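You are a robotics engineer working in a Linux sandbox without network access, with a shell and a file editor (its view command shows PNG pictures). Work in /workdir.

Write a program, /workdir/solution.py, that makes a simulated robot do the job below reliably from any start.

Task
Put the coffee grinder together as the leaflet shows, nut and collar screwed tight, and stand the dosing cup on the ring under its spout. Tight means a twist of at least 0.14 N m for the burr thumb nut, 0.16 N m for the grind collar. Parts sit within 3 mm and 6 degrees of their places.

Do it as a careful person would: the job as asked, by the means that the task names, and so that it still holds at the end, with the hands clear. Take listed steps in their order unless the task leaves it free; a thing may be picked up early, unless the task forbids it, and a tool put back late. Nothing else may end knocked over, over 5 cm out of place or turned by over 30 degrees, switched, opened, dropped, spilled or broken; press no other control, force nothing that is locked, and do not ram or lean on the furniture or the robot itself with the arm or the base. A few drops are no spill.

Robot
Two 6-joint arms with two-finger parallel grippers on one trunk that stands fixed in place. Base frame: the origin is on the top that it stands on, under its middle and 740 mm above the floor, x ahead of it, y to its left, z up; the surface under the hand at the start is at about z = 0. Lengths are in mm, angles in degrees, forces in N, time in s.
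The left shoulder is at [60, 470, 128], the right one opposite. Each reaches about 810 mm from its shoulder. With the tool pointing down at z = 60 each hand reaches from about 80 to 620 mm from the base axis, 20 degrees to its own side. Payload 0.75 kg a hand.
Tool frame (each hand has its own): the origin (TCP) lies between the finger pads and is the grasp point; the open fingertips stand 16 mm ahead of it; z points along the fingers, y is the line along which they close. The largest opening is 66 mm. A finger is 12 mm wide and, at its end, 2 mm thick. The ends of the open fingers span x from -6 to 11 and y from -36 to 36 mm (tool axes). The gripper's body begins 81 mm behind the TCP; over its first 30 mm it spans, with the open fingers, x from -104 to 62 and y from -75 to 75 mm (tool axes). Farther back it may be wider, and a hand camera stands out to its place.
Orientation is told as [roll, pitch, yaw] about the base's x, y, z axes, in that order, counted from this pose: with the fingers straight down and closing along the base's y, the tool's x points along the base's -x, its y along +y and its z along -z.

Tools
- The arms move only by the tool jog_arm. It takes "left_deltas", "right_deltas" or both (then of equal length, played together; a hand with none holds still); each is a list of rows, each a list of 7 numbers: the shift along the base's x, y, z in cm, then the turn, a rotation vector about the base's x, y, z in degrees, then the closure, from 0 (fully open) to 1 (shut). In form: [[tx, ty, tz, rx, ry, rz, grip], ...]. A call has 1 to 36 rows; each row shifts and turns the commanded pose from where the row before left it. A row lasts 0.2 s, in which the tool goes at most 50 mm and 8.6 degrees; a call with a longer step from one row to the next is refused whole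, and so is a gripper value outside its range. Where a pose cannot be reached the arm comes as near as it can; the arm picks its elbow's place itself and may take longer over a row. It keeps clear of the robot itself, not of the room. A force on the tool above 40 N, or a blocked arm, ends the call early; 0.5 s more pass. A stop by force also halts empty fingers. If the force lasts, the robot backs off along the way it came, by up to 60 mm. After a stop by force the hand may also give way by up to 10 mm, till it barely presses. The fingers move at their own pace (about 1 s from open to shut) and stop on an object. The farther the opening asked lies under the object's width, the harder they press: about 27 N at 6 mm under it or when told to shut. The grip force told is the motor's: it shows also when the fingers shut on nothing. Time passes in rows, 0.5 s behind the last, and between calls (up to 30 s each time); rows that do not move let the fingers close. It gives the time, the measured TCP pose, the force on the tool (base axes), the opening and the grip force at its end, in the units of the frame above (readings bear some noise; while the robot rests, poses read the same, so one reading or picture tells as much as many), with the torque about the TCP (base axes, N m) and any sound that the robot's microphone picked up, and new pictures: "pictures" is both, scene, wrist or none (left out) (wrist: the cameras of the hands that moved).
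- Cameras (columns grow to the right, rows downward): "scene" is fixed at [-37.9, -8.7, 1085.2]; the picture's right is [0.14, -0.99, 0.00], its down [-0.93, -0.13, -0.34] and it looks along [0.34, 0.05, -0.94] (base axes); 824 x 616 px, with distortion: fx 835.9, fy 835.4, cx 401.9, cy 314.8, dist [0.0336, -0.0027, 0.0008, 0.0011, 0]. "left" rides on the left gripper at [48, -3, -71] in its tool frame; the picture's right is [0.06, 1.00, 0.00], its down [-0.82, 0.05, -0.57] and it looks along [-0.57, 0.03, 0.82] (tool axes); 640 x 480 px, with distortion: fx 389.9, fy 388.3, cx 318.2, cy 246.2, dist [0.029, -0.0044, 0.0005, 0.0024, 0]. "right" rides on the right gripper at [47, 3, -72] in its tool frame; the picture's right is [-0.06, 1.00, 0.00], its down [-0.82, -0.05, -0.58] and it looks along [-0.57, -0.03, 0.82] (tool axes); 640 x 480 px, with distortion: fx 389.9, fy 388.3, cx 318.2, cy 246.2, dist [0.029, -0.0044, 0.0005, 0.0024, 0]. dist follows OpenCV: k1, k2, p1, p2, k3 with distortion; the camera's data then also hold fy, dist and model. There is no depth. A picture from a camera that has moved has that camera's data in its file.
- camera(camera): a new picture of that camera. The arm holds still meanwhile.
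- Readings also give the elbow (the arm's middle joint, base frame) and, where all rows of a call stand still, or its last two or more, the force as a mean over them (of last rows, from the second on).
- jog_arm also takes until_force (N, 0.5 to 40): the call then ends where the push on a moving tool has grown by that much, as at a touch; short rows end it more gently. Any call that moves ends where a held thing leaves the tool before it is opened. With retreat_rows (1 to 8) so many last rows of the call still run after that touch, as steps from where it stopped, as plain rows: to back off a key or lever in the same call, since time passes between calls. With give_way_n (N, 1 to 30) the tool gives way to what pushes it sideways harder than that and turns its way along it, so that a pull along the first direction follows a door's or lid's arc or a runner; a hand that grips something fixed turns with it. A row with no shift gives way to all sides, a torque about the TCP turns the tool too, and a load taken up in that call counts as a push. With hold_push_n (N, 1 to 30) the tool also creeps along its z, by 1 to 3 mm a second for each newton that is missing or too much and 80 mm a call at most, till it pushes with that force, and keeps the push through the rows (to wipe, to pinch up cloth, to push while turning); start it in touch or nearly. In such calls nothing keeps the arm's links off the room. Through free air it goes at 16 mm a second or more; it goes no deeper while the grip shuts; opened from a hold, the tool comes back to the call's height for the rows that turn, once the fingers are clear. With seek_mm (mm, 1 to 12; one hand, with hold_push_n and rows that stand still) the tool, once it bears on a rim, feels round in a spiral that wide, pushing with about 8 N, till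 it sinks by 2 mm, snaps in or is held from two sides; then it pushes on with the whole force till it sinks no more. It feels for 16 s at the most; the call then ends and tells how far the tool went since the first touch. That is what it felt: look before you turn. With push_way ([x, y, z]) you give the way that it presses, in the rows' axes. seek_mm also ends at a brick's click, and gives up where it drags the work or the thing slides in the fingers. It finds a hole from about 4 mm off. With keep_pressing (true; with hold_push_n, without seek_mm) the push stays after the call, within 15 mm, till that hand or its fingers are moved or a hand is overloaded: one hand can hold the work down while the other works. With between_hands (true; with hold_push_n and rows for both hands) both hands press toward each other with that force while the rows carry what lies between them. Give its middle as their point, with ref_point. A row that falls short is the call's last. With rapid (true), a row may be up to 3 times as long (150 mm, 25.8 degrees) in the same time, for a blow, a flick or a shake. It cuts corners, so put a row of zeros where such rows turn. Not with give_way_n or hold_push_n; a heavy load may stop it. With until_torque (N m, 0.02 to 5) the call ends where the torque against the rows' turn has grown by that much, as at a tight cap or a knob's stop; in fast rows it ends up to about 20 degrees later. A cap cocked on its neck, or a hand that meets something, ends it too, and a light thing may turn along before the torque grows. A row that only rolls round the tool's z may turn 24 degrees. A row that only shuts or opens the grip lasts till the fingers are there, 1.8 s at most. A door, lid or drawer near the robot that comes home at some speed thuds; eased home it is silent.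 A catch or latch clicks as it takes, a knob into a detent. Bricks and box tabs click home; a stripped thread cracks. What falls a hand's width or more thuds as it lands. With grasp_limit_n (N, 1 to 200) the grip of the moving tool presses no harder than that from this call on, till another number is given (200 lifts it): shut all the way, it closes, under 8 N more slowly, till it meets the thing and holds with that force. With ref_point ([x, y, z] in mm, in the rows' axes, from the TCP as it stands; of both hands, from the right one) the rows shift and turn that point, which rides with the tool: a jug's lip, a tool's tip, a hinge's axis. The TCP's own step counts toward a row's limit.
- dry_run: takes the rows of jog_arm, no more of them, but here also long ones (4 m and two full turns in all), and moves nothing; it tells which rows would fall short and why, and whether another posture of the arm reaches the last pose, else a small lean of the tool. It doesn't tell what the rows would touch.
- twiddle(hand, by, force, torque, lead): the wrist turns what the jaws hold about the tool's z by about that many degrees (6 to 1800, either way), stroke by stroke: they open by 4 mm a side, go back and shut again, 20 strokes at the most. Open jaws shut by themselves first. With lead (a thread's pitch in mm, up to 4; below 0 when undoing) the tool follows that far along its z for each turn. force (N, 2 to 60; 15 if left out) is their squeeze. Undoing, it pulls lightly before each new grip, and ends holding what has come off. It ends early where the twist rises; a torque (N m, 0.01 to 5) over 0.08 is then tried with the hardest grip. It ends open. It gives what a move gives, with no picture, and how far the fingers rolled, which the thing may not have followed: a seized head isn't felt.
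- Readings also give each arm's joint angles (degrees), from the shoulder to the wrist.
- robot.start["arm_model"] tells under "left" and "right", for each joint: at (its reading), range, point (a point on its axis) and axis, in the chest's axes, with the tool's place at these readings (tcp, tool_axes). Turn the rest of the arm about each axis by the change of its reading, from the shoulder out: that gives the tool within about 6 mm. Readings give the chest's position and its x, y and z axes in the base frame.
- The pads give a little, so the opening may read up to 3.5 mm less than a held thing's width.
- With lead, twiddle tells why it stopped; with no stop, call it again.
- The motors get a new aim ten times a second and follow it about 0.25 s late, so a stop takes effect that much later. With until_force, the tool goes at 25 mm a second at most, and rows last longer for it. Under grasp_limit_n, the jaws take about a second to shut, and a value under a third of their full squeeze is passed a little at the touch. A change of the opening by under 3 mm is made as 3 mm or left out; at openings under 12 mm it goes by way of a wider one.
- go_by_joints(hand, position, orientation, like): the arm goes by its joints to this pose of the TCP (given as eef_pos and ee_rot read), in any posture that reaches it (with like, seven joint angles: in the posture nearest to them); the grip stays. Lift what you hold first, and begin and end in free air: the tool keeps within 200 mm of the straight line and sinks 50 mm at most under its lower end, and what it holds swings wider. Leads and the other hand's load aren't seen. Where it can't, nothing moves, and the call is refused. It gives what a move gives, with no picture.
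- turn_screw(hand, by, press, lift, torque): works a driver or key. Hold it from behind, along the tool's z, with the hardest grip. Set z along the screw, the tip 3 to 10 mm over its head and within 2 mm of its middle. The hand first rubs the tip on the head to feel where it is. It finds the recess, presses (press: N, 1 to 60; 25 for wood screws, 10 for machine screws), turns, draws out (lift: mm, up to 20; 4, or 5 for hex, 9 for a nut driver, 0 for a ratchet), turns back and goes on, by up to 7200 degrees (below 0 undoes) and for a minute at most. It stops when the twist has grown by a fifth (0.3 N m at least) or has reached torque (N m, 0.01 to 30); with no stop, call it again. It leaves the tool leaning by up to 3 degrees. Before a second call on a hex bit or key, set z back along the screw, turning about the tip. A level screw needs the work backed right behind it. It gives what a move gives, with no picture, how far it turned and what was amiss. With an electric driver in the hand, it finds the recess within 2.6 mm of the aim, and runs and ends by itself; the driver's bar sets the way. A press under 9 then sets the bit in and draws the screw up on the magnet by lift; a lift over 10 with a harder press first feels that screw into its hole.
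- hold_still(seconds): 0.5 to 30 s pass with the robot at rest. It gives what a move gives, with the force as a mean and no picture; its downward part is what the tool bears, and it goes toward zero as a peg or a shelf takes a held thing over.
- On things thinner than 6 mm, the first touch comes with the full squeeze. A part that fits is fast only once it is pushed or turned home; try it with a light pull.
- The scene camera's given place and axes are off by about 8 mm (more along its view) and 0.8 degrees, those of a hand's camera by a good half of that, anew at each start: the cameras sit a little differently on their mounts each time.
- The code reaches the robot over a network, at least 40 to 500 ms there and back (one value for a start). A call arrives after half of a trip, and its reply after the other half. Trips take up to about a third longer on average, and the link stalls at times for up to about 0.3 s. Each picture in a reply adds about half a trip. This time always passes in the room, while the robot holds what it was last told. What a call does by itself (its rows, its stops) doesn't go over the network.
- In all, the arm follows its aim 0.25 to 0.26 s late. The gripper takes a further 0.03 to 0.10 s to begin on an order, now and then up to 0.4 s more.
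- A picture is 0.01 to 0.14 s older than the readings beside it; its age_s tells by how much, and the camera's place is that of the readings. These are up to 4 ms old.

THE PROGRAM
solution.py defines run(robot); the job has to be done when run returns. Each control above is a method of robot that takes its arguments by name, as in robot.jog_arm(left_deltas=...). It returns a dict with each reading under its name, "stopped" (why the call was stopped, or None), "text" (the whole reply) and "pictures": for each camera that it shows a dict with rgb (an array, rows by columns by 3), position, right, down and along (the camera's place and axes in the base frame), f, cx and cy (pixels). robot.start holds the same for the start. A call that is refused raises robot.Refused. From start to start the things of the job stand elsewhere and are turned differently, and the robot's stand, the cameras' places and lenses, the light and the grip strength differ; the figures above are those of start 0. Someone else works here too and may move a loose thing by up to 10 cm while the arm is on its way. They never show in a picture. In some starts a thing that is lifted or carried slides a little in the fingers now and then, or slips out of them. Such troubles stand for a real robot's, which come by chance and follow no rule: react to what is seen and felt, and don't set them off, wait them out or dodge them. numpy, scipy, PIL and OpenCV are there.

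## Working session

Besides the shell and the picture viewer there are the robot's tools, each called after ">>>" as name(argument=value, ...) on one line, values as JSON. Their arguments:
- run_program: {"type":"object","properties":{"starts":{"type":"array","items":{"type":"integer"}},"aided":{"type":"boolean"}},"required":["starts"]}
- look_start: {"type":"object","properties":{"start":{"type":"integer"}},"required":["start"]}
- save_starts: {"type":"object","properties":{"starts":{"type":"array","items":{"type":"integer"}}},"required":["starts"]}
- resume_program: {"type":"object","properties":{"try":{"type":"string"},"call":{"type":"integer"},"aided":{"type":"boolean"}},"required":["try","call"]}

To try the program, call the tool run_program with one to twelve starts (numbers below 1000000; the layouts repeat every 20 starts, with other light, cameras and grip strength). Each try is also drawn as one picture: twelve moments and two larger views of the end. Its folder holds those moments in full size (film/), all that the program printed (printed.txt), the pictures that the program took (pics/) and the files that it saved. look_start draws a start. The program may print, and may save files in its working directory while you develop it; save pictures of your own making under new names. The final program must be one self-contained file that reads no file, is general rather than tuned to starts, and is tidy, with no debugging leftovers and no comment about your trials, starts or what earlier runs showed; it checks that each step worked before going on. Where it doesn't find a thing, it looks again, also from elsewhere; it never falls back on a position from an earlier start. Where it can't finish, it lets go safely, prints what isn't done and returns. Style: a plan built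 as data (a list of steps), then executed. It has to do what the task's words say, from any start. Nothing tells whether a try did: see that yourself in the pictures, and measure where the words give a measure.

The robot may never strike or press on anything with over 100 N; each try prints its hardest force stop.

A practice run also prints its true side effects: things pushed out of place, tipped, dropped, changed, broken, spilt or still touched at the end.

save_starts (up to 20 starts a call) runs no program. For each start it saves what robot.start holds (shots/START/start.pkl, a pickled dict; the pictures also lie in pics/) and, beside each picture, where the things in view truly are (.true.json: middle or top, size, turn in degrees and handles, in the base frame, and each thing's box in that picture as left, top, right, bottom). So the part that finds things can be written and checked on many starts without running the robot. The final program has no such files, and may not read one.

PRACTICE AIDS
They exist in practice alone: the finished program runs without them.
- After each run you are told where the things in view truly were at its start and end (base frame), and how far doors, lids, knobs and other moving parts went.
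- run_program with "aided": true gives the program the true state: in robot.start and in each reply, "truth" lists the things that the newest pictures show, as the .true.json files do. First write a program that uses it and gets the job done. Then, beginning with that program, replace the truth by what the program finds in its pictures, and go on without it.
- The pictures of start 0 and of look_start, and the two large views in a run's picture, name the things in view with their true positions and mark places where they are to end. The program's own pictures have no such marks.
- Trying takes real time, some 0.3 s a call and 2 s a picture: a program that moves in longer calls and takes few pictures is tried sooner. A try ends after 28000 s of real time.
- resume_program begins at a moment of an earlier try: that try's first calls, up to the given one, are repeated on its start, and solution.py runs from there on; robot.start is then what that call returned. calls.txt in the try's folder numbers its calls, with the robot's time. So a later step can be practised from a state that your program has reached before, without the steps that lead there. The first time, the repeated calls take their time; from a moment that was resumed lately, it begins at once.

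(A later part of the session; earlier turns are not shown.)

```bash
cd /workdir; cat src/70_skills.py src/80_plan.py
```

```text
# ---------------------------------------------------------------- looking

SURVEY = [((260, 380), -10, -10), ((440, 470), -150, 0), ((440, 470), -70, 0), ((370, 180), 60, 0),
          ((370, 180), -15, 0), ((370, 180), -90, 0), ((260, 120), -200, 0), ((110, 240), -30, -10),
          ((110, 240), -80, -10)]


def wake(cell):
    """Takes both arms to rest, and learns from its own fingers how each camera is mounted."""
    for arm in cell.arms.values():
        arm.anchor()
        arm.move([np.r_[arm.q[0], RESTING[arm.hand][1:]], RESTING[arm.hand]])
    for arm in cell.arms.values():
        place = Place(Fingers(0), np.eye(4), spread(.02, .02, .02, .02), hand=arm.hand)
        for opening, depths in ((FULL_OPENING, (-12, -6, 0, 6, 12)), (20, (0,))):
            arm.set_opening(opening)
            picture = cell.snapshot(arm)
            seen, covariance = cell.world.expect(picture, place)
            fit = locate(picture, Fingers(arm.opening), [shift(d * Z) @ seen for d in depths], covariance, keep=5)
            note("  fingers", arm.hand, fit and fit.support)
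            if fit and fit.support > .45:
                cell.world.record(picture, place, fit)
                cell.world.adjust()
        arm.set_opening(FULL_OPENING)


def survey(cell, twist):
    """Pictures of the whole table; the twist varies the views."""
    pictures = []
    for arm in cell.arms.values():
        arm.other.rest()
        side = SIDE[arm.hand]
        for (x, y), yaw, tilt in SURVEY:
            postures = [arm.rig.joints(tool_pose([x, y * side, z], (yaw + twist) * side, tilt)) for z in (320, 370)]
            for q in [q for q in postures if comfort(q) >= 0 and arm.room().clearance(q)[0] > 30][:1]:
                arm.travel(q)
                pictures.append(cell.picture(arm))
        arm.rest()
    return pictures


def pictures_around(cell, spot):
    """Pictures of the table around a spot, from several sides."""
    pictures = []
    for arm in cell.arms.values():
        heading = bearing(spot - arm.rig.shoulder)
        arm.other.rest()
        for turned in (-60, 0, 60) if norm(spot - arm.rig.shoulder) < 720 else ():
            q = viewpoint(arm, spot * (1, 1, 0), 320, heading + turned, 0)
            if q is not None:
                arm.travel(q)
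                pictures.append(cell.picture(arm))
    return pictures


def forget(thing, spot):
    note("  FORGET", thing.name, spot)
    thing.place, thing.last_spot = None, spot


def recover_place(cell, thing):
    """Seeks a thing that is not on the map: near where it last was, then all over the table."""
    if thing.place:
        return
    if thing.last_spot is not None:
        spot, thing.last_spot = thing.last_spot, None
        if find(cell.world, pictures_around(cell, spot), thing):
            return
    for twist in (20, -25):
        if find(cell.world, survey(cell, twist), thing):
            return
    raise Trouble(f"the {thing.name} is nowhere to be seen")


def view(arm, things, target, distance, yaw, tilt):
    """Looks at things from near this view; tells for each whether it shows."""
    q = viewpoint(arm, target, distance, yaw, tilt)
    if q is None:
        return [None] * len(things)
    arm.travel(q)
    return arm.cell.look(arm, *things)


def take_stock(cell):
    """Maps the table, and the grinder from close by."""
    world = cell.world
    pictures = survey(cell, 0)
    if not find(world, pictures, world.grinder):
        pictures += survey(cell, 20)
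    for thing in world.things.values():
        if not thing.place:
            find(world, pictures, thing)
    if not world.grinder.place:
        raise Trouble("the grinder is nowhere to be seen")
    find_wall(world, pictures)
    note("MAP", world.wall, [(t.name, t.place and t.place.pose[:2, 3].round()) for t in world.things.values()])
    del pictures
    for thing in world.things.values():
        if thing.width:
            recover_place(cell, thing)
    for arm in cell.arms.values():
        arm.other.rest()
        for turned, distance, tilt in ((-45, 260, 20), (45, 260, 20), (0, 230, 40)):
            target = apply(world.grinder.place.pose, Grinder.SEAT * Z)
            view(arm, [world.grinder], target, distance, bearing(target - arm.rig.shoulder) + turned, tilt)


# ---------------------------------------------------------------- taking and setting down

def pick(cell, part, grasp):
    arm = grasp.arm
    arm.other.rest()
    arm.set_opening(FULL_OPENING)
    pose = grasp.on(part)
    yaw, tilt = bearing(pose[:3, 1]) - 90, np.arcsin(pose[2, 0]) / -DEG
    middle = apply(part.place.pose, part.shape.centre)
    side = np.sign((bearing(middle - arm.rig.shoulder) - yaw + 180) % 360 - 179.9)
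    shown = [view(arm, [part], middle, distance + part.width / 2, yaw + side * turned, tilt)[0]
             for turned, distance in ((55, 190), (0, 160))]
    there = any(shown) and shown[-1] is not False
    if there:
        arm.set_opening(part.width + 18)
        arm.approach(grasp.on(part))
        there = cell.look(arm, part) != [False]
    if there:
        arm.glide(grasp.on(part))
        cell.look(arm, part)
        arm.settle(grasp.on(part), PINCH, .7, 1)
        arm.set_opening(0, grasp_limit_n=part.squeeze)
        note("  grip", arm.opening, arm.reading("gripper_force"), truth(cell, part))
    if not (there and arm.grips(part)):
        arm.set_opening(part.width + 18)
        arm.withdraw()
        forget(part, middle)
        raise Trouble(f"the {part.name} is not where it was")
    held = inv(arm.tool) @ part.place.pose @ turn(Z, grasp.spin)
    part.hold(arm.hand, shift(-apply(held, part.pinch * Z) * Y) @ held, .6, 1)
    cell.look(arm, part)
    arm.rise(LIFT)
    check_hold(arm, part)
    note("  held", arm.opening, truth(cell, part))


def check_hold(arm, part, *others):
    """Feels whether the part is still in the hand, and looks how it sits there."""
    if not arm.grips(part):
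        raise Trouble(f"the {part.name} has slipped from the {arm.hand} hand")
    return arm.cell.look(arm, *others, part)


def let_go(arm, part):
    """Opens the fingers, leaving the part where it is, and backs the hand off."""
    pose = arm.tool @ part.place.pose
    arm.push([arm.q])
    arm.set_opening(part.width + 7)
    part.put(pose, SEATED, LOOSE)
    arm.glide(arm.tool @ shift(-BACK * Z))


def set_down(arm, part):
    """Stands the held part on a free spot of the table."""
    cost, course = best_course(arm, part, inv(part.place.pose), free_spots(arm, part))
    if not np.isfinite(cost):
        raise Trouble(f"there is no place to set the {part.name} down")
    high, low, spot = course.way
    note("SET DOWN", part.name, spot)
    arm.travel(arm.joints(course.tool(high)))
    check_hold(arm, part)
    course.glide(low, 2, 1.5)
    course.press(spot - 3 * Z)
    check_hold(arm, part)
    foot = course.foot
    let_go(arm, part)
    part.put(shift(foot * (1, 1, 0)), spread(3, .2, .2, .01))


def fetch(cell, part, goal):
    """Gets a part into a hand that can bring it to the goal, by way of the table if need be."""
    for _ in range(3):
        recover_place(cell, part)
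        if not part.place.hand:
            grasp = choose_grasp(cell, part, goal) or choose_grasp(cell, part, free_spots(cell.arms["left"], part))
            if grasp is None:
                raise Trouble(f"neither hand can take the {part.name}")
            pick(cell, part, grasp)
        arm = cell.arms[part.place.hand]
        cost, course = best_course(arm, part, inv(part.place.pose), goal)
        if np.isfinite(cost):
            return course
        set_down(arm, part)
    raise Trouble(f"neither hand can bring the {part.name} to its place")


# ---------------------------------------------------------------- fitting parts

@dataclass
class Seat:
    """A part's place in the grinder's frame. Its foot passes a loose mouth, then the rim of the close fit."""
    foot: np.ndarray
    rim: float
    mouth: float

    def at(self, height):
        return np.r_[self.foot[:2], height]

    def goal(self, grinder, twist=0):
        heights = (grinder.shape.height + 25, self.mouth + 7, self.foot[2])
        return Goal(grinder, [np.array([self.at(z) for z in heights])], twist)


def jostle(thing):
    """Allows for a small slide of a thing that has been touched."""
    thing.put(thing.place.pose, spread(1, .01, .01, .5))


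def line_up(cell, course, foot):
    """Holds a part near its place, and measures it against the grinder with both cameras."""
    arm, part, grinder = course.arm, course.part, cell.world.grinder
    arm.other.rest()
    arm.travel(arm.joints(course.tool(course.way[0])))
    shown = check_hold(arm, part, grinder)[:1]
    target = apply(grinder.place.pose, foot)
    if shown[0]:
        course.glide(foot, 1.5, 2)
        shown += check_hold(arm, part, grinder)[:1]
    arm.other.set_opening(FULL_OPENING)
    shown += view(arm.other, [grinder, part], target, 230, bearing(target - arm.other.rig.shoulder), 35)[:1]
    arm.other.rest()
    shown += check_hold(arm, part, grinder)[:1]
    note("  lined up", course.foot, shown, truth(cell, part))
    if not any(shown[-2:] if False in shown[-2:] else shown):
        forget(grinder, target)
        raise Trouble("the grinder is not where it was")
    course.glide(foot, 1.5, 2)


def feel_in(course):
    """Lets the robot feel for the opening that the part stands on."""
    arm = course.arm
    arm.play([arm.aim] * 10, hold_push_n=8, seek_mm=5, push_way=[0, 0, -1])
    arm.aim, arm.anchored = arm.lead(arm.q, 0), False
    note("   seek ->", course.foot, [l for l in arm.cell.reply["text"].split("\n") if not l.startswith(("left", "right", "chest", "t:"))])


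def lower(cell, course, seat):
    """Lowers a part into its seat, feeling for it if it stops short."""
    arm, part, depth = course.arm, course.part, seat.foot[2]
    line_up(cell, course, seat.at(seat.mouth + 7))
    course.glide(seat.at(seat.rim + 2.5), .45, 1)
    below = seat.at(seat.rim - 4)
    course.press(below)
    for radius in (1.2, 2.2):
        if course.foot[2] > seat.rim - 2:
            course.rub(below, radius)
    if course.foot[2] < seat.rim - 2:
        course.press(seat.at(depth - 3))
    check_hold(arm, part)
    if course.foot[2] > depth + 2.5:
        feel_in(course)
        check_hold(arm, part)
    jostle(cell.world.grinder)
    note("  lowered", course.foot, truth(cell, part))
    if course.foot[2] > depth + max(2.5, (seat.rim - depth) / 3):
        arm.snags.append(arm.q)
        arm.rise(course.way[0][2] - course.foot[2])
        raise Trouble(f"the {part.name} does not go in")


def confirm(cell, arm, part, foot):
    """Checks that a part sits at its place, and counts it to the grinder from then on."""
    grinder = cell.world.grinder
    target = apply(grinder.place.pose, foot + part.shape.centre)
    part.put(grinder.place.pose @ shift(foot), SEATED, LOOSE)
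    arm.set_opening(FULL_OPENING)
    for distance, turned in ((0, 0), (170, 40), (170, -40)):
        heading = bearing(target - arm.rig.shoulder) + turned
        shown = view(arm, [grinder, part], target, distance, heading, 25) if distance else cell.look(arm, grinder, part)
        placed = inv(grinder.place.pose) @ part.place.pose
        note("  confirm", part.name, shown, placed[:3, 3] - foot, between(placed[:3, 2], Z), truth(cell, part))
        if shown[1] and norm(placed[:3, 3] - foot) < 2.8 and between(placed[:3, 2], Z) < 6:
            grinder.shape.add(part.shape, foot)
            part.place = None
            return
    if not shown[1]:
        forget(part, target)
    raise Trouble(f"the {part.name} does not sit right")


def insert(cell, part, seat):
    course = fetch(cell, part, seat.goal(cell.world.grinder))
    lower(cell, course, seat)
    let_go(course.arm, part)
    confirm(cell, course.arm, part, seat.foot)


# ---------------------------------------------------------------- screwing

@dataclass
class Thread:
    """A thread on the grinder's axis. It is tight once the twist is up by rise over so many steps."""
    start: Seat
    end: float
    pitch: float
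    rise: float
    steps: int


FIRST_TURN = 96


def start_thread(cell, part, thread):
    """Sets a part on its thread, gives it a first turn and pulls to see that it has caught."""
    seat = thread.start
    course = fetch(cell, part, seat.goal(cell.world.grinder, FIRST_TURN))
    arm = course.arm
    if seat.rim - seat.foot[2] > 3:
        lower(cell, course, seat)
    else:
        line_up(cell, course, seat.at(seat.mouth + 7))
        course.glide(seat.at(seat.rim + 2.5), .45, 1)
        course.press(seat.foot - 3 * Z)
        course.rub(seat.foot - 3 * Z, 1.2)
    arm.anchor()
    foot = course.foot
    arm.push([arm.joints(course.tool(foot - 3 * Z, angle)) for angle in range(6, FIRST_TURN + 1, 6)])
    note("   turned", course.foot, arm.opening)
    course.spin -= FIRST_TURN
    course.press(course.foot + 10 * Z)
    jostle(cell.world.grinder)
    check_hold(arm, part)
    note("   pulled", course.foot, truth(cell, part))
    if course.foot[2] > seat.foot[2] + 3.5:
        arm.rise(course.way[0][2] - course.foot[2])
        raise Trouble(f"the {part.name} has not caught its thread")
    let_go(arm, part)
    part.put(cell.world.grinder.place.pose @ shift(seat.foot), SEATED, LOOSE)


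def height_on_axis(cell, part):
    """How high a part sits on the grinder's axis; infinite if it is elsewhere."""
    if not part.place or part.place.hand:
        return np.inf
    placed = inv(cell.world.grinder.place.pose) @ part.place.pose
    return placed[2, 3] if norm(placed[:2, 3]) < 4 and between(placed[:3, 2], Z) < 12 else np.inf


def take_up(cell, part, thread, stroke):
    """Takes a new grip on a part that is on its thread, at the start of a stroke."""
    arm, grinder = stroke.arm, cell.world.grinder
    jostle(grinder)
    part.put(grinder.place.pose @ shift(stroke.height * Z), SEATED, LOOSE)
    shown = cell.look(arm, grinder, part)[1]
    note("   ", truth(cell, part))
    if shown is False:
        forget(part, part.place.pose[:3, 3])
    if height_on_axis(cell, part) < thread.start.rim + 2:
        stroke.height = max(height_on_axis(cell, part), thread.end)
        arm.settle(stroke.tool(stroke.spins[0]), PINCH, .8, 1.2)
        arm.set_opening(0, grasp_limit_n=part.squeeze)
        if arm.grips(part):
            return
    arm.set_opening(part.width + 10)
    raise Trouble(f"the {part.name} is not on its thread")


def tighten(cell, part, thread):
    """Turns a part down its thread, stroke by stroke, until the twist has risen in two grips."""
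    stroke = best_stroke(cell, part, height_on_axis(cell, part), thread.end)
    arm, first, last = stroke.arm, *stroke.spins[[0, -1]]
    note("STROKE", arm.hand, between(stroke.grip[:3, 2], -Z), first - last)
    arm.other.rest()
    arm.set_opening(part.width + 10)
    arm.approach(stroke.tool(first))
    cell.look(arm, cell.world.grinder, part)
    arm.glide(stroke.tool(first))
    easy, rises, bites, sink = [list(stroke.twists())], [], 0, thread.pitch * (first - last) / 360
    note("  idle", np.array(easy[0]))
    for _ in range(int(2 * (stroke.height - thread.end) / sink) + 8):
        arm.move(stroke.postures(stroke.spin, first))
        take_up(cell, part, thread, stroke)
        left, twists = stroke.height - thread.end, []
        if left > sink + 1.5 and len(easy) > 2:
            arm.push(stroke.postures(first, last), 20)
        else:
            for twist, usual in zip(stroke.twists(), np.median(easy, axis=0)):
                twists.append(twist)
                rises.append(twist - usual)
                if len(rises) >= thread.steps and np.mean(rises[-thread.steps:]) > thread.rise:
                    note("  BITE", np.array(rises[-thread.steps:]))
                    rises, bites = [], bites + (left < sink + 1)
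                    break
            else:
                easy += [twists] * int(left > sink)
        note("  stroke", stroke.height, np.array(twists), apply(inv(cell.world.grinder.place.pose) @ arm.tool, PINCH), arm.opening, arm.reading("gripper_force"), truth(cell, part))
        arm.set_opening(part.width + 10)
        if bites >= 2 and left < 1:
            jostle(cell.world.grinder)
            arm.glide(arm.tool @ shift(-BACK * Z))
            confirm(cell, arm, part, thread.end * Z)
            return
        stroke.height = max(stroke.height - sink, thread.end)
    raise Trouble(f"the {part.name} does not come tight")


def screw_on(cell, part, thread):
    if height_on_axis(cell, part) > thread.start.rim + 2:
        start_thread(cell, part, thread)
    tighten(cell, part, thread)


# ---------------------------------------------------------------- the cup

def cup_goal(cell, cup):
    """The ways in under the spout that are clear for the cup."""
    grinder, room = cell.world.grinder, planning_room(cell.arms["left"], cup, FULL_OPENING)
    over, ways = Grinder.RING + 5 * Z, []
    for side in (-Y, X, -X, unit(X - Y), unit(-X - Y)):
        way = np.array([over + 55 * side + 30 * Z, over + 55 * side, over + 28 * side, over, Grinder.RING])
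        if room.distance(apply(grinder.place.pose, way[:3, None] + cup.shape.skin)).min() > 3:
            ways.append(way)
    return Goal(grinder, ways)


def stand_cup(cell, cup):
    course = fetch(cell, cup, cup_goal(cell, cup))
    line_up(cell, course, course.way[1])
    course.glide(course.way[-2], 1, 1.5)
    check_hold(course.arm, cup, cell.world.grinder)
    course.glide(course.way[-2] - 2 * Z, .6, 1)
    course.press(Grinder.RING - 3 * Z)
    check_hold(course.arm, cup)
    let_go(course.arm, cup)
    confirm(cell, course.arm, cup, Grinder.RING)


# ---------------------------------------------------------------- the plan

@dataclass
class Step:
    task: str
    skill: object
    part: str = None
    details: tuple = ()


def pocket(index):
    return Seat(Grinder.POCKETS[index] + Grinder.POCKET_FLOOR * Z, Grinder.SEAT, Grinder.SEAT)


NUT_THREAD = Thread(Seat(168.3 * Z, Grinder.SHAFT_TOP, Grinder.SHAFT_TOP), end=161, pitch=1.25, rise=.08, steps=9)
COLLAR_THREAD = Thread(Seat(141.5 * Z, Grinder.SEAT, 176), end=137, pitch=1.5, rise=.22, steps=2)

PLAN = [
    Step("calibrate the cameras", wake),
    Step("find the grinder and its parts", take_stock),
    Step("put the first spring into its pocket", insert, "spring 1", (pocket(0),)),
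    Step("put the second spring into its pocket", insert, "spring 2", (pocket(1),)),
    Step("put the third spring into its pocket", insert, "spring 3", (pocket(2),)),
    Step("slide the cone burr onto the shaft", insert, "cone burr",
         (Seat(Grinder.FLOOR * Z, Grinder.SHAFT_TOP, Grinder.SHAFT_TOP),)),
    Step("screw the thumb nut tight on the shaft", screw_on, "thumb nut", (NUT_THREAD,)),
    Step("set the ring burr on the springs", insert, "ring burr", (Seat(139 * Z, Grinder.SEAT, 176),)),
    Step("screw the collar tight over the ring burr", screw_on, "collar", (COLLAR_THREAD,)),
    Step("put the hopper into the collar", insert, "hopper", (Seat(176.6 * Z, 188.5, 188.5),)),
    Step("put the lid on the hopper", insert, "lid", (Seat(237.4 * Z, 244.5, 244.5),)),
    Step("stand the cup on the ring under the spout", stand_cup, "cup"),
]


def regain(cell):
    """After a mishap: notes what has left a hand."""
    for arm in cell.arms.values():
        part = arm.load
        if part and not arm.grips(part):
            forget(part, apply(arm.tool, PINCH))
            arm.set_opening(FULL_OPENING)


def perform(cell, step, tries=6):
    """Carries out a step, with new tries after mishaps; returns the last trouble, or None."""
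    part = [cell.world.things[step.part]] if step.part else []
    for _ in range(tries):
        try:
            note("==", step.task, "t", cell.reply["t"])
            regain(cell)
            if part:
                recover_place(cell, cell.world.grinder)
            step.skill(cell, *part, *step.details)
            return None
        except Trouble as trouble:
            note("TROUBLE", trouble)
            last = trouble
    return last


def clear_hands(cell):
    """Sets down whatever is still held, and takes both arms to rest."""
    regain(cell)
    for arm in cell.arms.values():
        with suppress(Trouble):
            if arm.load:
                set_down(arm, arm.load)
        with suppress(Trouble):
            arm.rest()


def run(robot):
    cell = Cell(robot)
    for number, step in enumerate(PLAN):
        trouble = perform(cell, step)
        if trouble:
            print(f"Not done, as {trouble}: " + "; ".join(step.task for step in PLAN[number:]))
            break
    else:
        print("The grinder is assembled and the cup stands under its spout.")
    clear_hands(cell)
```

```bash
cd /workdir; cat src/10_geometry.py src/20_shapes.py
```

```text
"""Assembles the coffee grinder with two arms and their wrist cameras.

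Edge models of the things are fitted to the pictures. One least-squares map holds the places
of the things and the errors of the arms and cameras. PLAN, at the end, lists the steps.
Lengths are in mm, joint angles in radians, other angles in degrees.
"""
from contextlib import suppress
from dataclasses import dataclass
from functools import cached_property
from itertools import product
from operator import itemgetter

import cv2
import numpy as np
from scipy.linalg import block_diag
from scipy.spatial.transform import Rotation

DEG = np.pi / 180
X, Y, Z = np.eye(3)


class Trouble(Exception):
    """A step, or one try at it, did not work."""


# ---------------------------------------------------------------- rigid motions

def norm(v):
    return np.linalg.norm(v, axis=-1)


def unit(v):
    return v / np.maximum(norm(v), 1e-9)[..., None]


def frame(rotation, position):
    T = np.eye(4)
    T[:3, :3], T[:3, 3] = rotation, position
    return T


def shift(position):
    return frame(np.eye(3), position)


def exp(twist):
    return frame(cv2.Rodrigues(np.float64(twist[3:]))[0], twist[:3])


def log(T):
    return np.concatenate([T[:3, 3], Rotation.from_matrix(T[:3, :3]).as_rotvec()])


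def turn(axis, degrees):
    return exp(np.r_[0, 0, 0, axis * degrees * DEG])


def inv(T):
    return frame(T[:3, :3].T, -T[:3, :3].T @ T[:3, 3])


def apply(T, points):
    return np.asarray(points, float) @ T[:3, :3].T + T[:3, 3]


def adjoint(T):
    R, (x, y, z) = T[:3, :3], T[:3, 3]
    A = np.zeros((6, 6))
    A[:3, :3] = A[3:, 3:] = R
    A[:3, 3:] = np.array([[0, -z, y], [z, 0, -x], [-y, x, 0]]) @ R
    return A


def spread(across, along, lean, spin):
    """Standard deviations of a pose, across and along its z axis."""
    return np.array([across, across, along, lean * DEG, lean * DEG, spin * DEG])


def bearing(v):
    return np.arctan2(v[1], v[0]) / DEG


def between(a, b):
    return np.arccos(np.clip(unit(a) @ unit(b), -1, 1)) / DEG


def tool_pose(position, yaw, tilt):
    """Fingers down, then tipped about their closing line to point towards the yaw."""
    return shift(position) @ turn(Z, yaw) @ turn(Y, 180 - tilt)


# ---------------------------------------------------------------- kinematics

SIDE = {"left": 1, "right": -1}
UPPER_ARM, FOREARM, HAND = np.array([59.5, 0, 300]), 300, 199.8
JOINT_AXES = (2, 1, 1, 2, 1, 2)
JOINT_STEPS = (0 * Z, 0 * Z, UPPER_ARM, FOREARM * Z, 0 * Z, HAND * Z)
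JOINT_RANGE = np.array([[-150, -85, 30, -130, 15, -165], [150, 66, 160, 130, 122, 165]]) * DEG


def chain(q):
    """The frames of the joints, from the shoulder, for one or many postures."""
    q = np.asarray(q)
    frames, T = [], np.eye(4)
    for joint, (axis, step) in enumerate(zip(JOINT_AXES[:q.shape[-1]], JOINT_STEPS)):
        M = np.tile(shift(step), q.shape[:-1] + (1, 1))
        i, j = (axis + 1) % 3, (axis + 2) % 3
        M[..., i, i] = M[..., j, j] = np.cos(q[..., joint])
        M[..., j, i] = np.sin(q[..., joint])
        M[..., i, j] = -M[..., j, i]
        T = T @ M
        frames.append(T)
    return frames


def posture(T):
    """The elbow-up joint angles for one or many tool poses seen from the shoulder; NaN if out of reach."""
    x, y, z = np.moveaxis(T[..., :3, 3] - HAND * T[..., :3, 2], -1, 0)
    upper, crook = norm(UPPER_ARM), np.arctan2(UPPER_ARM[0], UPPER_ARM[2])
    cosine = (x * x + y * y + z * z - upper ** 2 - FOREARM ** 2) / (2 * upper * FOREARM)
    bend = np.arccos(np.where(abs(cosine) <= 1, cosine, np.nan))
    lift = np.arctan2(np.hypot(x, y), z) - crook - np.arctan2(FOREARM * np.sin(bend), upper + FOREARM * cosine)
    arm = [np.arctan2(y, x), lift, bend + crook]
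    M = chain(np.stack(arm, -1))[-1].swapaxes(-1, -2) @ T
    wrist = [np.arctan2(M[..., 1, 2], M[..., 0, 2]), np.arccos(np.clip(M[..., 2, 2], -1, 1)),
             np.arctan2(M[..., 2, 1], -M[..., 2, 0])]
    return np.stack(arm + wrist, -1)


def comfort(q):
    """By how many degrees a posture keeps within the joints' ranges; NaN if it is out of reach."""
    return np.minimum(q - JOINT_RANGE[0], JOINT_RANGE[1] - q).min(-1) / DEG


class Rig:
    """Where an arm and its camera truly are: errors of its base, joint zeros and camera mount."""
    SIGMA = np.r_[spread(5, 4, .6, .6), np.array([.8, .8, 1.2, 3, 2.5, 2]) * DEG, spread(4, 8, 1, 1)]

    def __init__(self, hand):
        side = SIDE[hand]
        self.shoulder = np.array([60, 470 * side, 127.9])
        along, right = unit(np.array([-.574, .035 * side, .818])), np.array([.06 * side, .998, 0])
        down = unit(np.cross(along, right))
        self.design = frame(np.c_[np.cross(down, along), down, along], [47.5, -2.9 * side, -72])
        self.correct(np.zeros(18))

    def correct(self, errors):
        self.errors = errors
        self.base = shift(self.shoulder) @ exp(errors[:6])
        self.mount = self.design @ exp(errors[12:])

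    def frames(self, q):
        return [self.base @ T for T in chain(q + self.errors[6:12])]

    def tool(self, q):
        return self.frames(q)[-1]

    def joints(self, T):
        return posture(inv(self.base) @ T) - self.errors[6:12]

    def twists(self, q):
        """The tool pose and its world twists for the errors of the base and of each joint."""
        frames = np.array(self.frames(q))
        axes = frames[range(6), :3, JOINT_AXES]
        joints = np.hstack([np.cross(frames[:, :3, 3], axes), axes]).T
        return frames[-1], np.hstack([adjoint(shift(self.base[:3, 3])), joints])


# ---------------------------------------------------------------- shapes
# A shape tells its edges as seen from an eye (rows of a point and a direction), the signed
# distance of points from its surface, some points of its skin, the attitudes it can rest in,
# and how far its sizes may be off (flaw).

def circle(centre, radius, count):
    angle = (np.arange(count) + .5) * 2 * np.pi / count
    out = np.c_[np.cos(angle), np.sin(angle), 0 * angle]
    return np.hstack([centre + radius * out, np.cross(Z, out)])


def segment(a, b, count):
    a, b = np.asarray(a, float), np.asarray(b, float)
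    share = (np.arange(count)[:, None] + .5) / count
    return np.hstack([a + (b - a) * share, np.tile(unit(b - a), (count, 1))])


def flanks(centre, low, high, eye, count):
    """The two outlines of a cone given by its (radius, height) at both ends."""
    (r0, z0), (r1, z1), e = low, high, eye - centre
    cosine = (r0 + (r0 - r1) * (z0 - e[2]) / (z1 - z0)) / max(norm(e[:2]), 1e-6)
    if abs(cosine) >= 1:
        return []
    angles = np.arctan2(e[1], e[0]) + np.array([1, -1]) * np.arccos(cosine)
    ways = np.c_[np.cos(angles), np.sin(angles), 0 * angles]
    return [segment(centre + r0 * u + z0 * Z, centre + r1 * u + z1 * Z, count) for u in ways]


def capsule_distance(points, a, b, radius):
    a, b = np.asarray(a, float), np.asarray(b, float)
    share = np.clip((points - a) @ (b - a) / ((b - a) @ (b - a)), 0, 1)
    return norm(points - a - share[..., None] * (b - a)) - radius


class Box:
    """A box with rounded edges."""
    flaw = 1.5

    def __init__(self, centre, half, fillet):
        self.centre, self.core, self.fillet = np.array(centre, float), np.array(half) - fillet, fillet
        self.radius, self.widest = norm(np.array(half)), max(half)
        steps = np.array(list(product((-1, -.5, 0, .5, 1), repeat=3)))
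        self.skin = self.centre + steps[(abs(steps) == 1).sum(1) >= 2] * half
        self.rests = [turn(Z, yaw) for yaw in range(0, 180, 15)]

    def edges(self, eye):
        lines = []
        for axis, si, sj in product(range(3), (1, -1), (1, -1)):
            i, j = (axis + 1) % 3, (axis + 2) % 3
            middle = self.centre.copy()
            middle[[i, j]] += self.core[[i, j]] * (si, sj)
            e, half = (eye - middle)[[i, j]], self.core[axis] * np.eye(3)[axis]
            opening = np.arccos(min(self.fillet / norm(e), 1))
            for angle in np.arctan2(e[1], e[0]) + np.array([opening, -opening]):
                if np.cos(angle) * si > 0 and np.sin(angle) * sj > 0:
                    middle[[i, j]] += self.fillet * np.cos(angle), self.fillet * np.sin(angle)
                    lines.append(segment(middle - half, middle + half, 1 + int(self.core[axis] / 4)))
                    break
        return np.vstack(lines)

    def distance(self, points):
        over = abs(points - self.centre) - self.core
        return norm(np.maximum(over, 0)) + np.minimum(over.max(-1), 0) - self.fillet


class Leaflet(Box):
    """A leaning sheet that faces the robot; the box behind it takes in its props."""

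    def __init__(self):
        super().__init__([90, 0, 148.5], [90, 210, 148.5], 1)
        self.skin = self.skin[self.skin[:, 0] == 0]
        self.rests = [turn(Z, yaw) @ turn(Y, 26.8) for yaw in range(-50, 51, 10)]

    def edges(self, eye):
        corners = np.array([(0, -210, 0), (0, 210, 0), (0, 210, 297), (0, -210, 297)])
        return np.vstack([segment(a, b, 40) for a, b in zip(corners, np.roll(corners, 1, 0))])


class Turned:
    """A body of revolution: its (radius, height) outline, and which corners and sides show."""
    GRID, PAD = 5, 6
    flaw = .12

    def __init__(self, outline, rims, sides):
        self.outline, self.rims, self.sides = np.array(outline, float), rims, sides
        self.widest, self.height = self.outline.max(0)
        self.centre, self.radius = Z * self.height / 2, np.hypot(self.widest, self.height / 2)
        hull = cv2.convexHull(np.float32(np.vstack([self.outline, [(0, 0), (0, self.height)]])))[:, 0]
        self.skin = np.vstack([circle(z * Z, r, 12)[:, :3] for r, z in hull if r > 0])
        self.rests = [np.eye(4)]
        for a, b in zip(hull, np.roll(hull, -1, 0)):
            along = unit(b - a)
            if max(a[0], b[0]) > 0 and min(a[1], b[1]) < self.height and norm(b - a) > 9 and along[0] < .9:
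                self.rests += [turn(Z, yaw) @ turn(Y, bearing(along)) for yaw in range(0, 360, 15)]
        self.rests.append(turn(Y, 180))

    def edges(self, eye):
        corners = self.outline
        lines = [circle(corners[i, 1] * Z, corners[i, 0], int(24 + corners[i, 0])) for i in self.rims]
        for i in self.sides:
            count = 3 + int(abs(corners[i + 1, 1] - corners[i, 1]) / 3)
            lines += flanks(0 * Z, corners[i], corners[i + 1], eye, count)
        return np.vstack(lines)

    @cached_property
    def field(self):
        size = np.int32((np.array([self.height, self.widest]) + 2 * self.PAD) * self.GRID)
        solid = np.zeros(size, np.uint8)
        cv2.fillPoly(solid, [np.int32((self.outline + (0, self.PAD)) * self.GRID * 8)], 1, shift=3)
        outside, inside = (cv2.distanceTransform(m, cv2.DIST_L2, 0) for m in (1 - solid, solid))
        return (outside - np.maximum(inside - 1, 0)) / self.GRID

    def distance(self, points):
        cell = np.stack([points[..., 2] + self.PAD, norm(points[..., :2])], -1) * self.GRID
        near = np.clip(cell, 0, np.array(self.field.shape) - 1)
        i = np.rint(near).astype(int)
        beyond = norm(cell - near) / self.GRID
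        value = self.field[i[..., 0], i[..., 1]]
        return np.where(beyond > 0, np.maximum(np.hypot(value, beyond), value + .7 * beyond), value)


class Coil(Turned):
    """A spring. Only its outline counts, since its turns would pass for rims."""
    flaw = .35

    def edges(self, eye):
        lines = flanks(0 * Z, (self.widest, 1), (self.widest, self.height - 1), eye, 12)
        for z, way in ((0, -1), (self.height, 1)):
            rim = circle(z * Z, self.widest, 20)
            facing = ((eye - rim[:, :3]) * rim[:, :3] * (1, 1, 0)).sum(1) > 0
            lines.append(rim[facing != ((eye[2] - z) * way > 0)])
        return np.vstack(lines)


class Grinder:
    """The grinder about the foot of its axis, with its spout towards -y, and the parts fitted so far."""
    SEAT, FLOOR, POCKET_FLOOR, SHAFT_TOP = 146.1, 126.9, 133.1, 169.3
    POCKETS = [apply(turn(Z, angle), 24 * X) for angle in (90, 210, 330)]
    RING = np.array([0, -93.3, 10.3])
    SPOUT = [(0, -50, 104), (0, -83, 99), (0, -91, 89)]
    plate = Box([0, -28.6, 5.5], [61.1, 106.3, 4.8], 2)
    body = Box([0, 9.8, 68], [57.7, 64.5, 59], 12.2)
    seat = Turned([(0, 120), (31.9, 120), (31.9, SEAT), (16.55, SEAT), (16.55, FLOOR), (3.85, FLOOR),
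                   (3.85, SHAFT_TOP - .6), (3.2, SHAFT_TOP), (0, SHAFT_TOP)], rims=[2, 3, 4, 6], sides=[])
    centre, widest, flaw = np.array([0, -20., 70]), 60, .12

    def __init__(self):
        self.parts, self.skin = [], np.vstack([self.plate.skin, self.body.skin, self.seat.skin])
        self.radius, self.height = 150, self.SHAFT_TOP

    def add(self, shape, foot):
        self.parts.append((shape, foot))
        self.skin = np.vstack([self.skin, shape.skin + foot])
        self.radius, self.height = norm(self.skin - self.centre).max(), self.skin[:, 2].max()

    def edges(self, eye):
        lines = [part.edges(eye) for part in (self.plate, self.body, self.seat)]
        lines += [shape.edges(eye - foot) + np.r_[foot, 0, 0, 0] for shape, foot in self.parts]
        lines += [circle(self.RING, radius, 40) for radius in (27.95, 30.85)]
        for pocket in self.POCKETS:
            lines += [circle(pocket + z * Z, 5.2, 20) for z in (self.SEAT, self.POCKET_FLOOR)]
        return np.vstack(lines + flanks(0 * Z, (3.85, 136), (3.85, 167), eye, 10))

    def distance(self, points):
        seat, depth = self.seat.distance(points), points[..., 2] - self.POCKET_FLOOR
        for pocket in self.POCKETS:
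            seat = np.maximum(seat, np.minimum(5.2 - norm(points[..., :2] - pocket[:2]), depth))
        spout = [capsule_distance(points, a, b, 10.5) for a, b in zip(self.SPOUT, self.SPOUT[1:])]
        parts = [shape.distance(points - foot) for shape, foot in self.parts]
        return np.min([self.plate.distance(points), self.body.distance(points), seat] + spout + parts, axis=0)


class Fingers:
    """The fingers at one opening, in the tool frame."""
    TIP = 16.4
    centre, radius, widest, flaw = np.array([3., 0, 0]), 60, 60, .12

    def __init__(self, opening):
        self.opening = opening

    def corners(self, side, depth):
        """The cross-section of a finger at this depth behind its tip."""
        x = (-1.5 - .366 * depth, 8.25 + .201 * depth)
        y = (self.opening / 2 - .08 + .102 * depth, self.opening / 2 + 2.02 + .438 * depth)
        return np.array([(x[i], side * y[j], self.TIP - depth) for i, j in ((0, 0), (1, 0), (1, 1), (0, 1))])

    def edges(self, eye):
        lines = []
        for side in (1, -1):
            at = self.corners
            lines += [segment(at(side, 2)[0], at(side, 55)[0], 24), segment(at(side, 1)[2], at(side, 26)[2], 16),
                      segment(at(side, 0)[0] + X, at(side, 0)[1] - X, 8)]
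        return np.vstack(lines)

    def distance(self, points):
        return np.full(points.shape[:-1], np.inf)

    def hulls(self):
        return [np.vstack([self.corners(side, 0), self.corners(side, 60), self.corners(side, 75)[0],
                           (10, side * (self.opening / 2 + 60), -55)]) for side in (1, -1)]


SPRING = Coil([(0, 0), (4.6, 0), (4.6, 25.8), (0, 25.8)], rims=[], sides=[])
CONE = Turned([(4, 0), (12.6, 0), (12.6, 4.7), (8.85, 18.3), (8.85, 34), (4, 34)], rims=[1, 4, 5], sides=[1, 2, 3])
NUT = Turned([(0, .5), (9.95, .5), (9.95, 13.4), (8.6, 15.1), (0, 15.1)], rims=[1, 2, 3], sides=[1])
RING = Turned([(12.6, .5), (16, .5), (16, 20.2), (28.7, 20.2), (28.7, 29.7), (15.8, 29.7)],
              rims=[0, 1, 3, 4, 5], sides=[1, 3])
COLLAR = Turned([(32.5, 0), (36.1, 0), (36.1, 35.5), (28.75, 35.5), (28.75, 51.6), (21.65, 51.6), (21.65, 33.5),
                 (32.5, 32.5)], rims=[1, 2, 3, 4, 5, 6], sides=[1, 3])
HOPPER = Turned([(15, .5), (20.8, .5), (20.8, 12.1), (28.75, 12.1), (28.75, 67.9), (25.7, 67.9), (25.7, 15)],
                rims=[1, 3, 4, 5], sides=[1, 3])
LID = Turned([(0, .5), (25.2, .5), (25.2, 7.3), (29, 7.3), (29, 10.2), (8.85, 10.2), (8.85, 25.8), (7, 28), (0, 28)],
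             rims=[1, 3, 4, 5, 6, 7], sides=[1, 5])
CUP = Turned([(0, .3), (27, .3), (26.8, 57.7), (26, 57.7), (24, 2), (0, 2)], rims=[1, 2], sides=[1])
```

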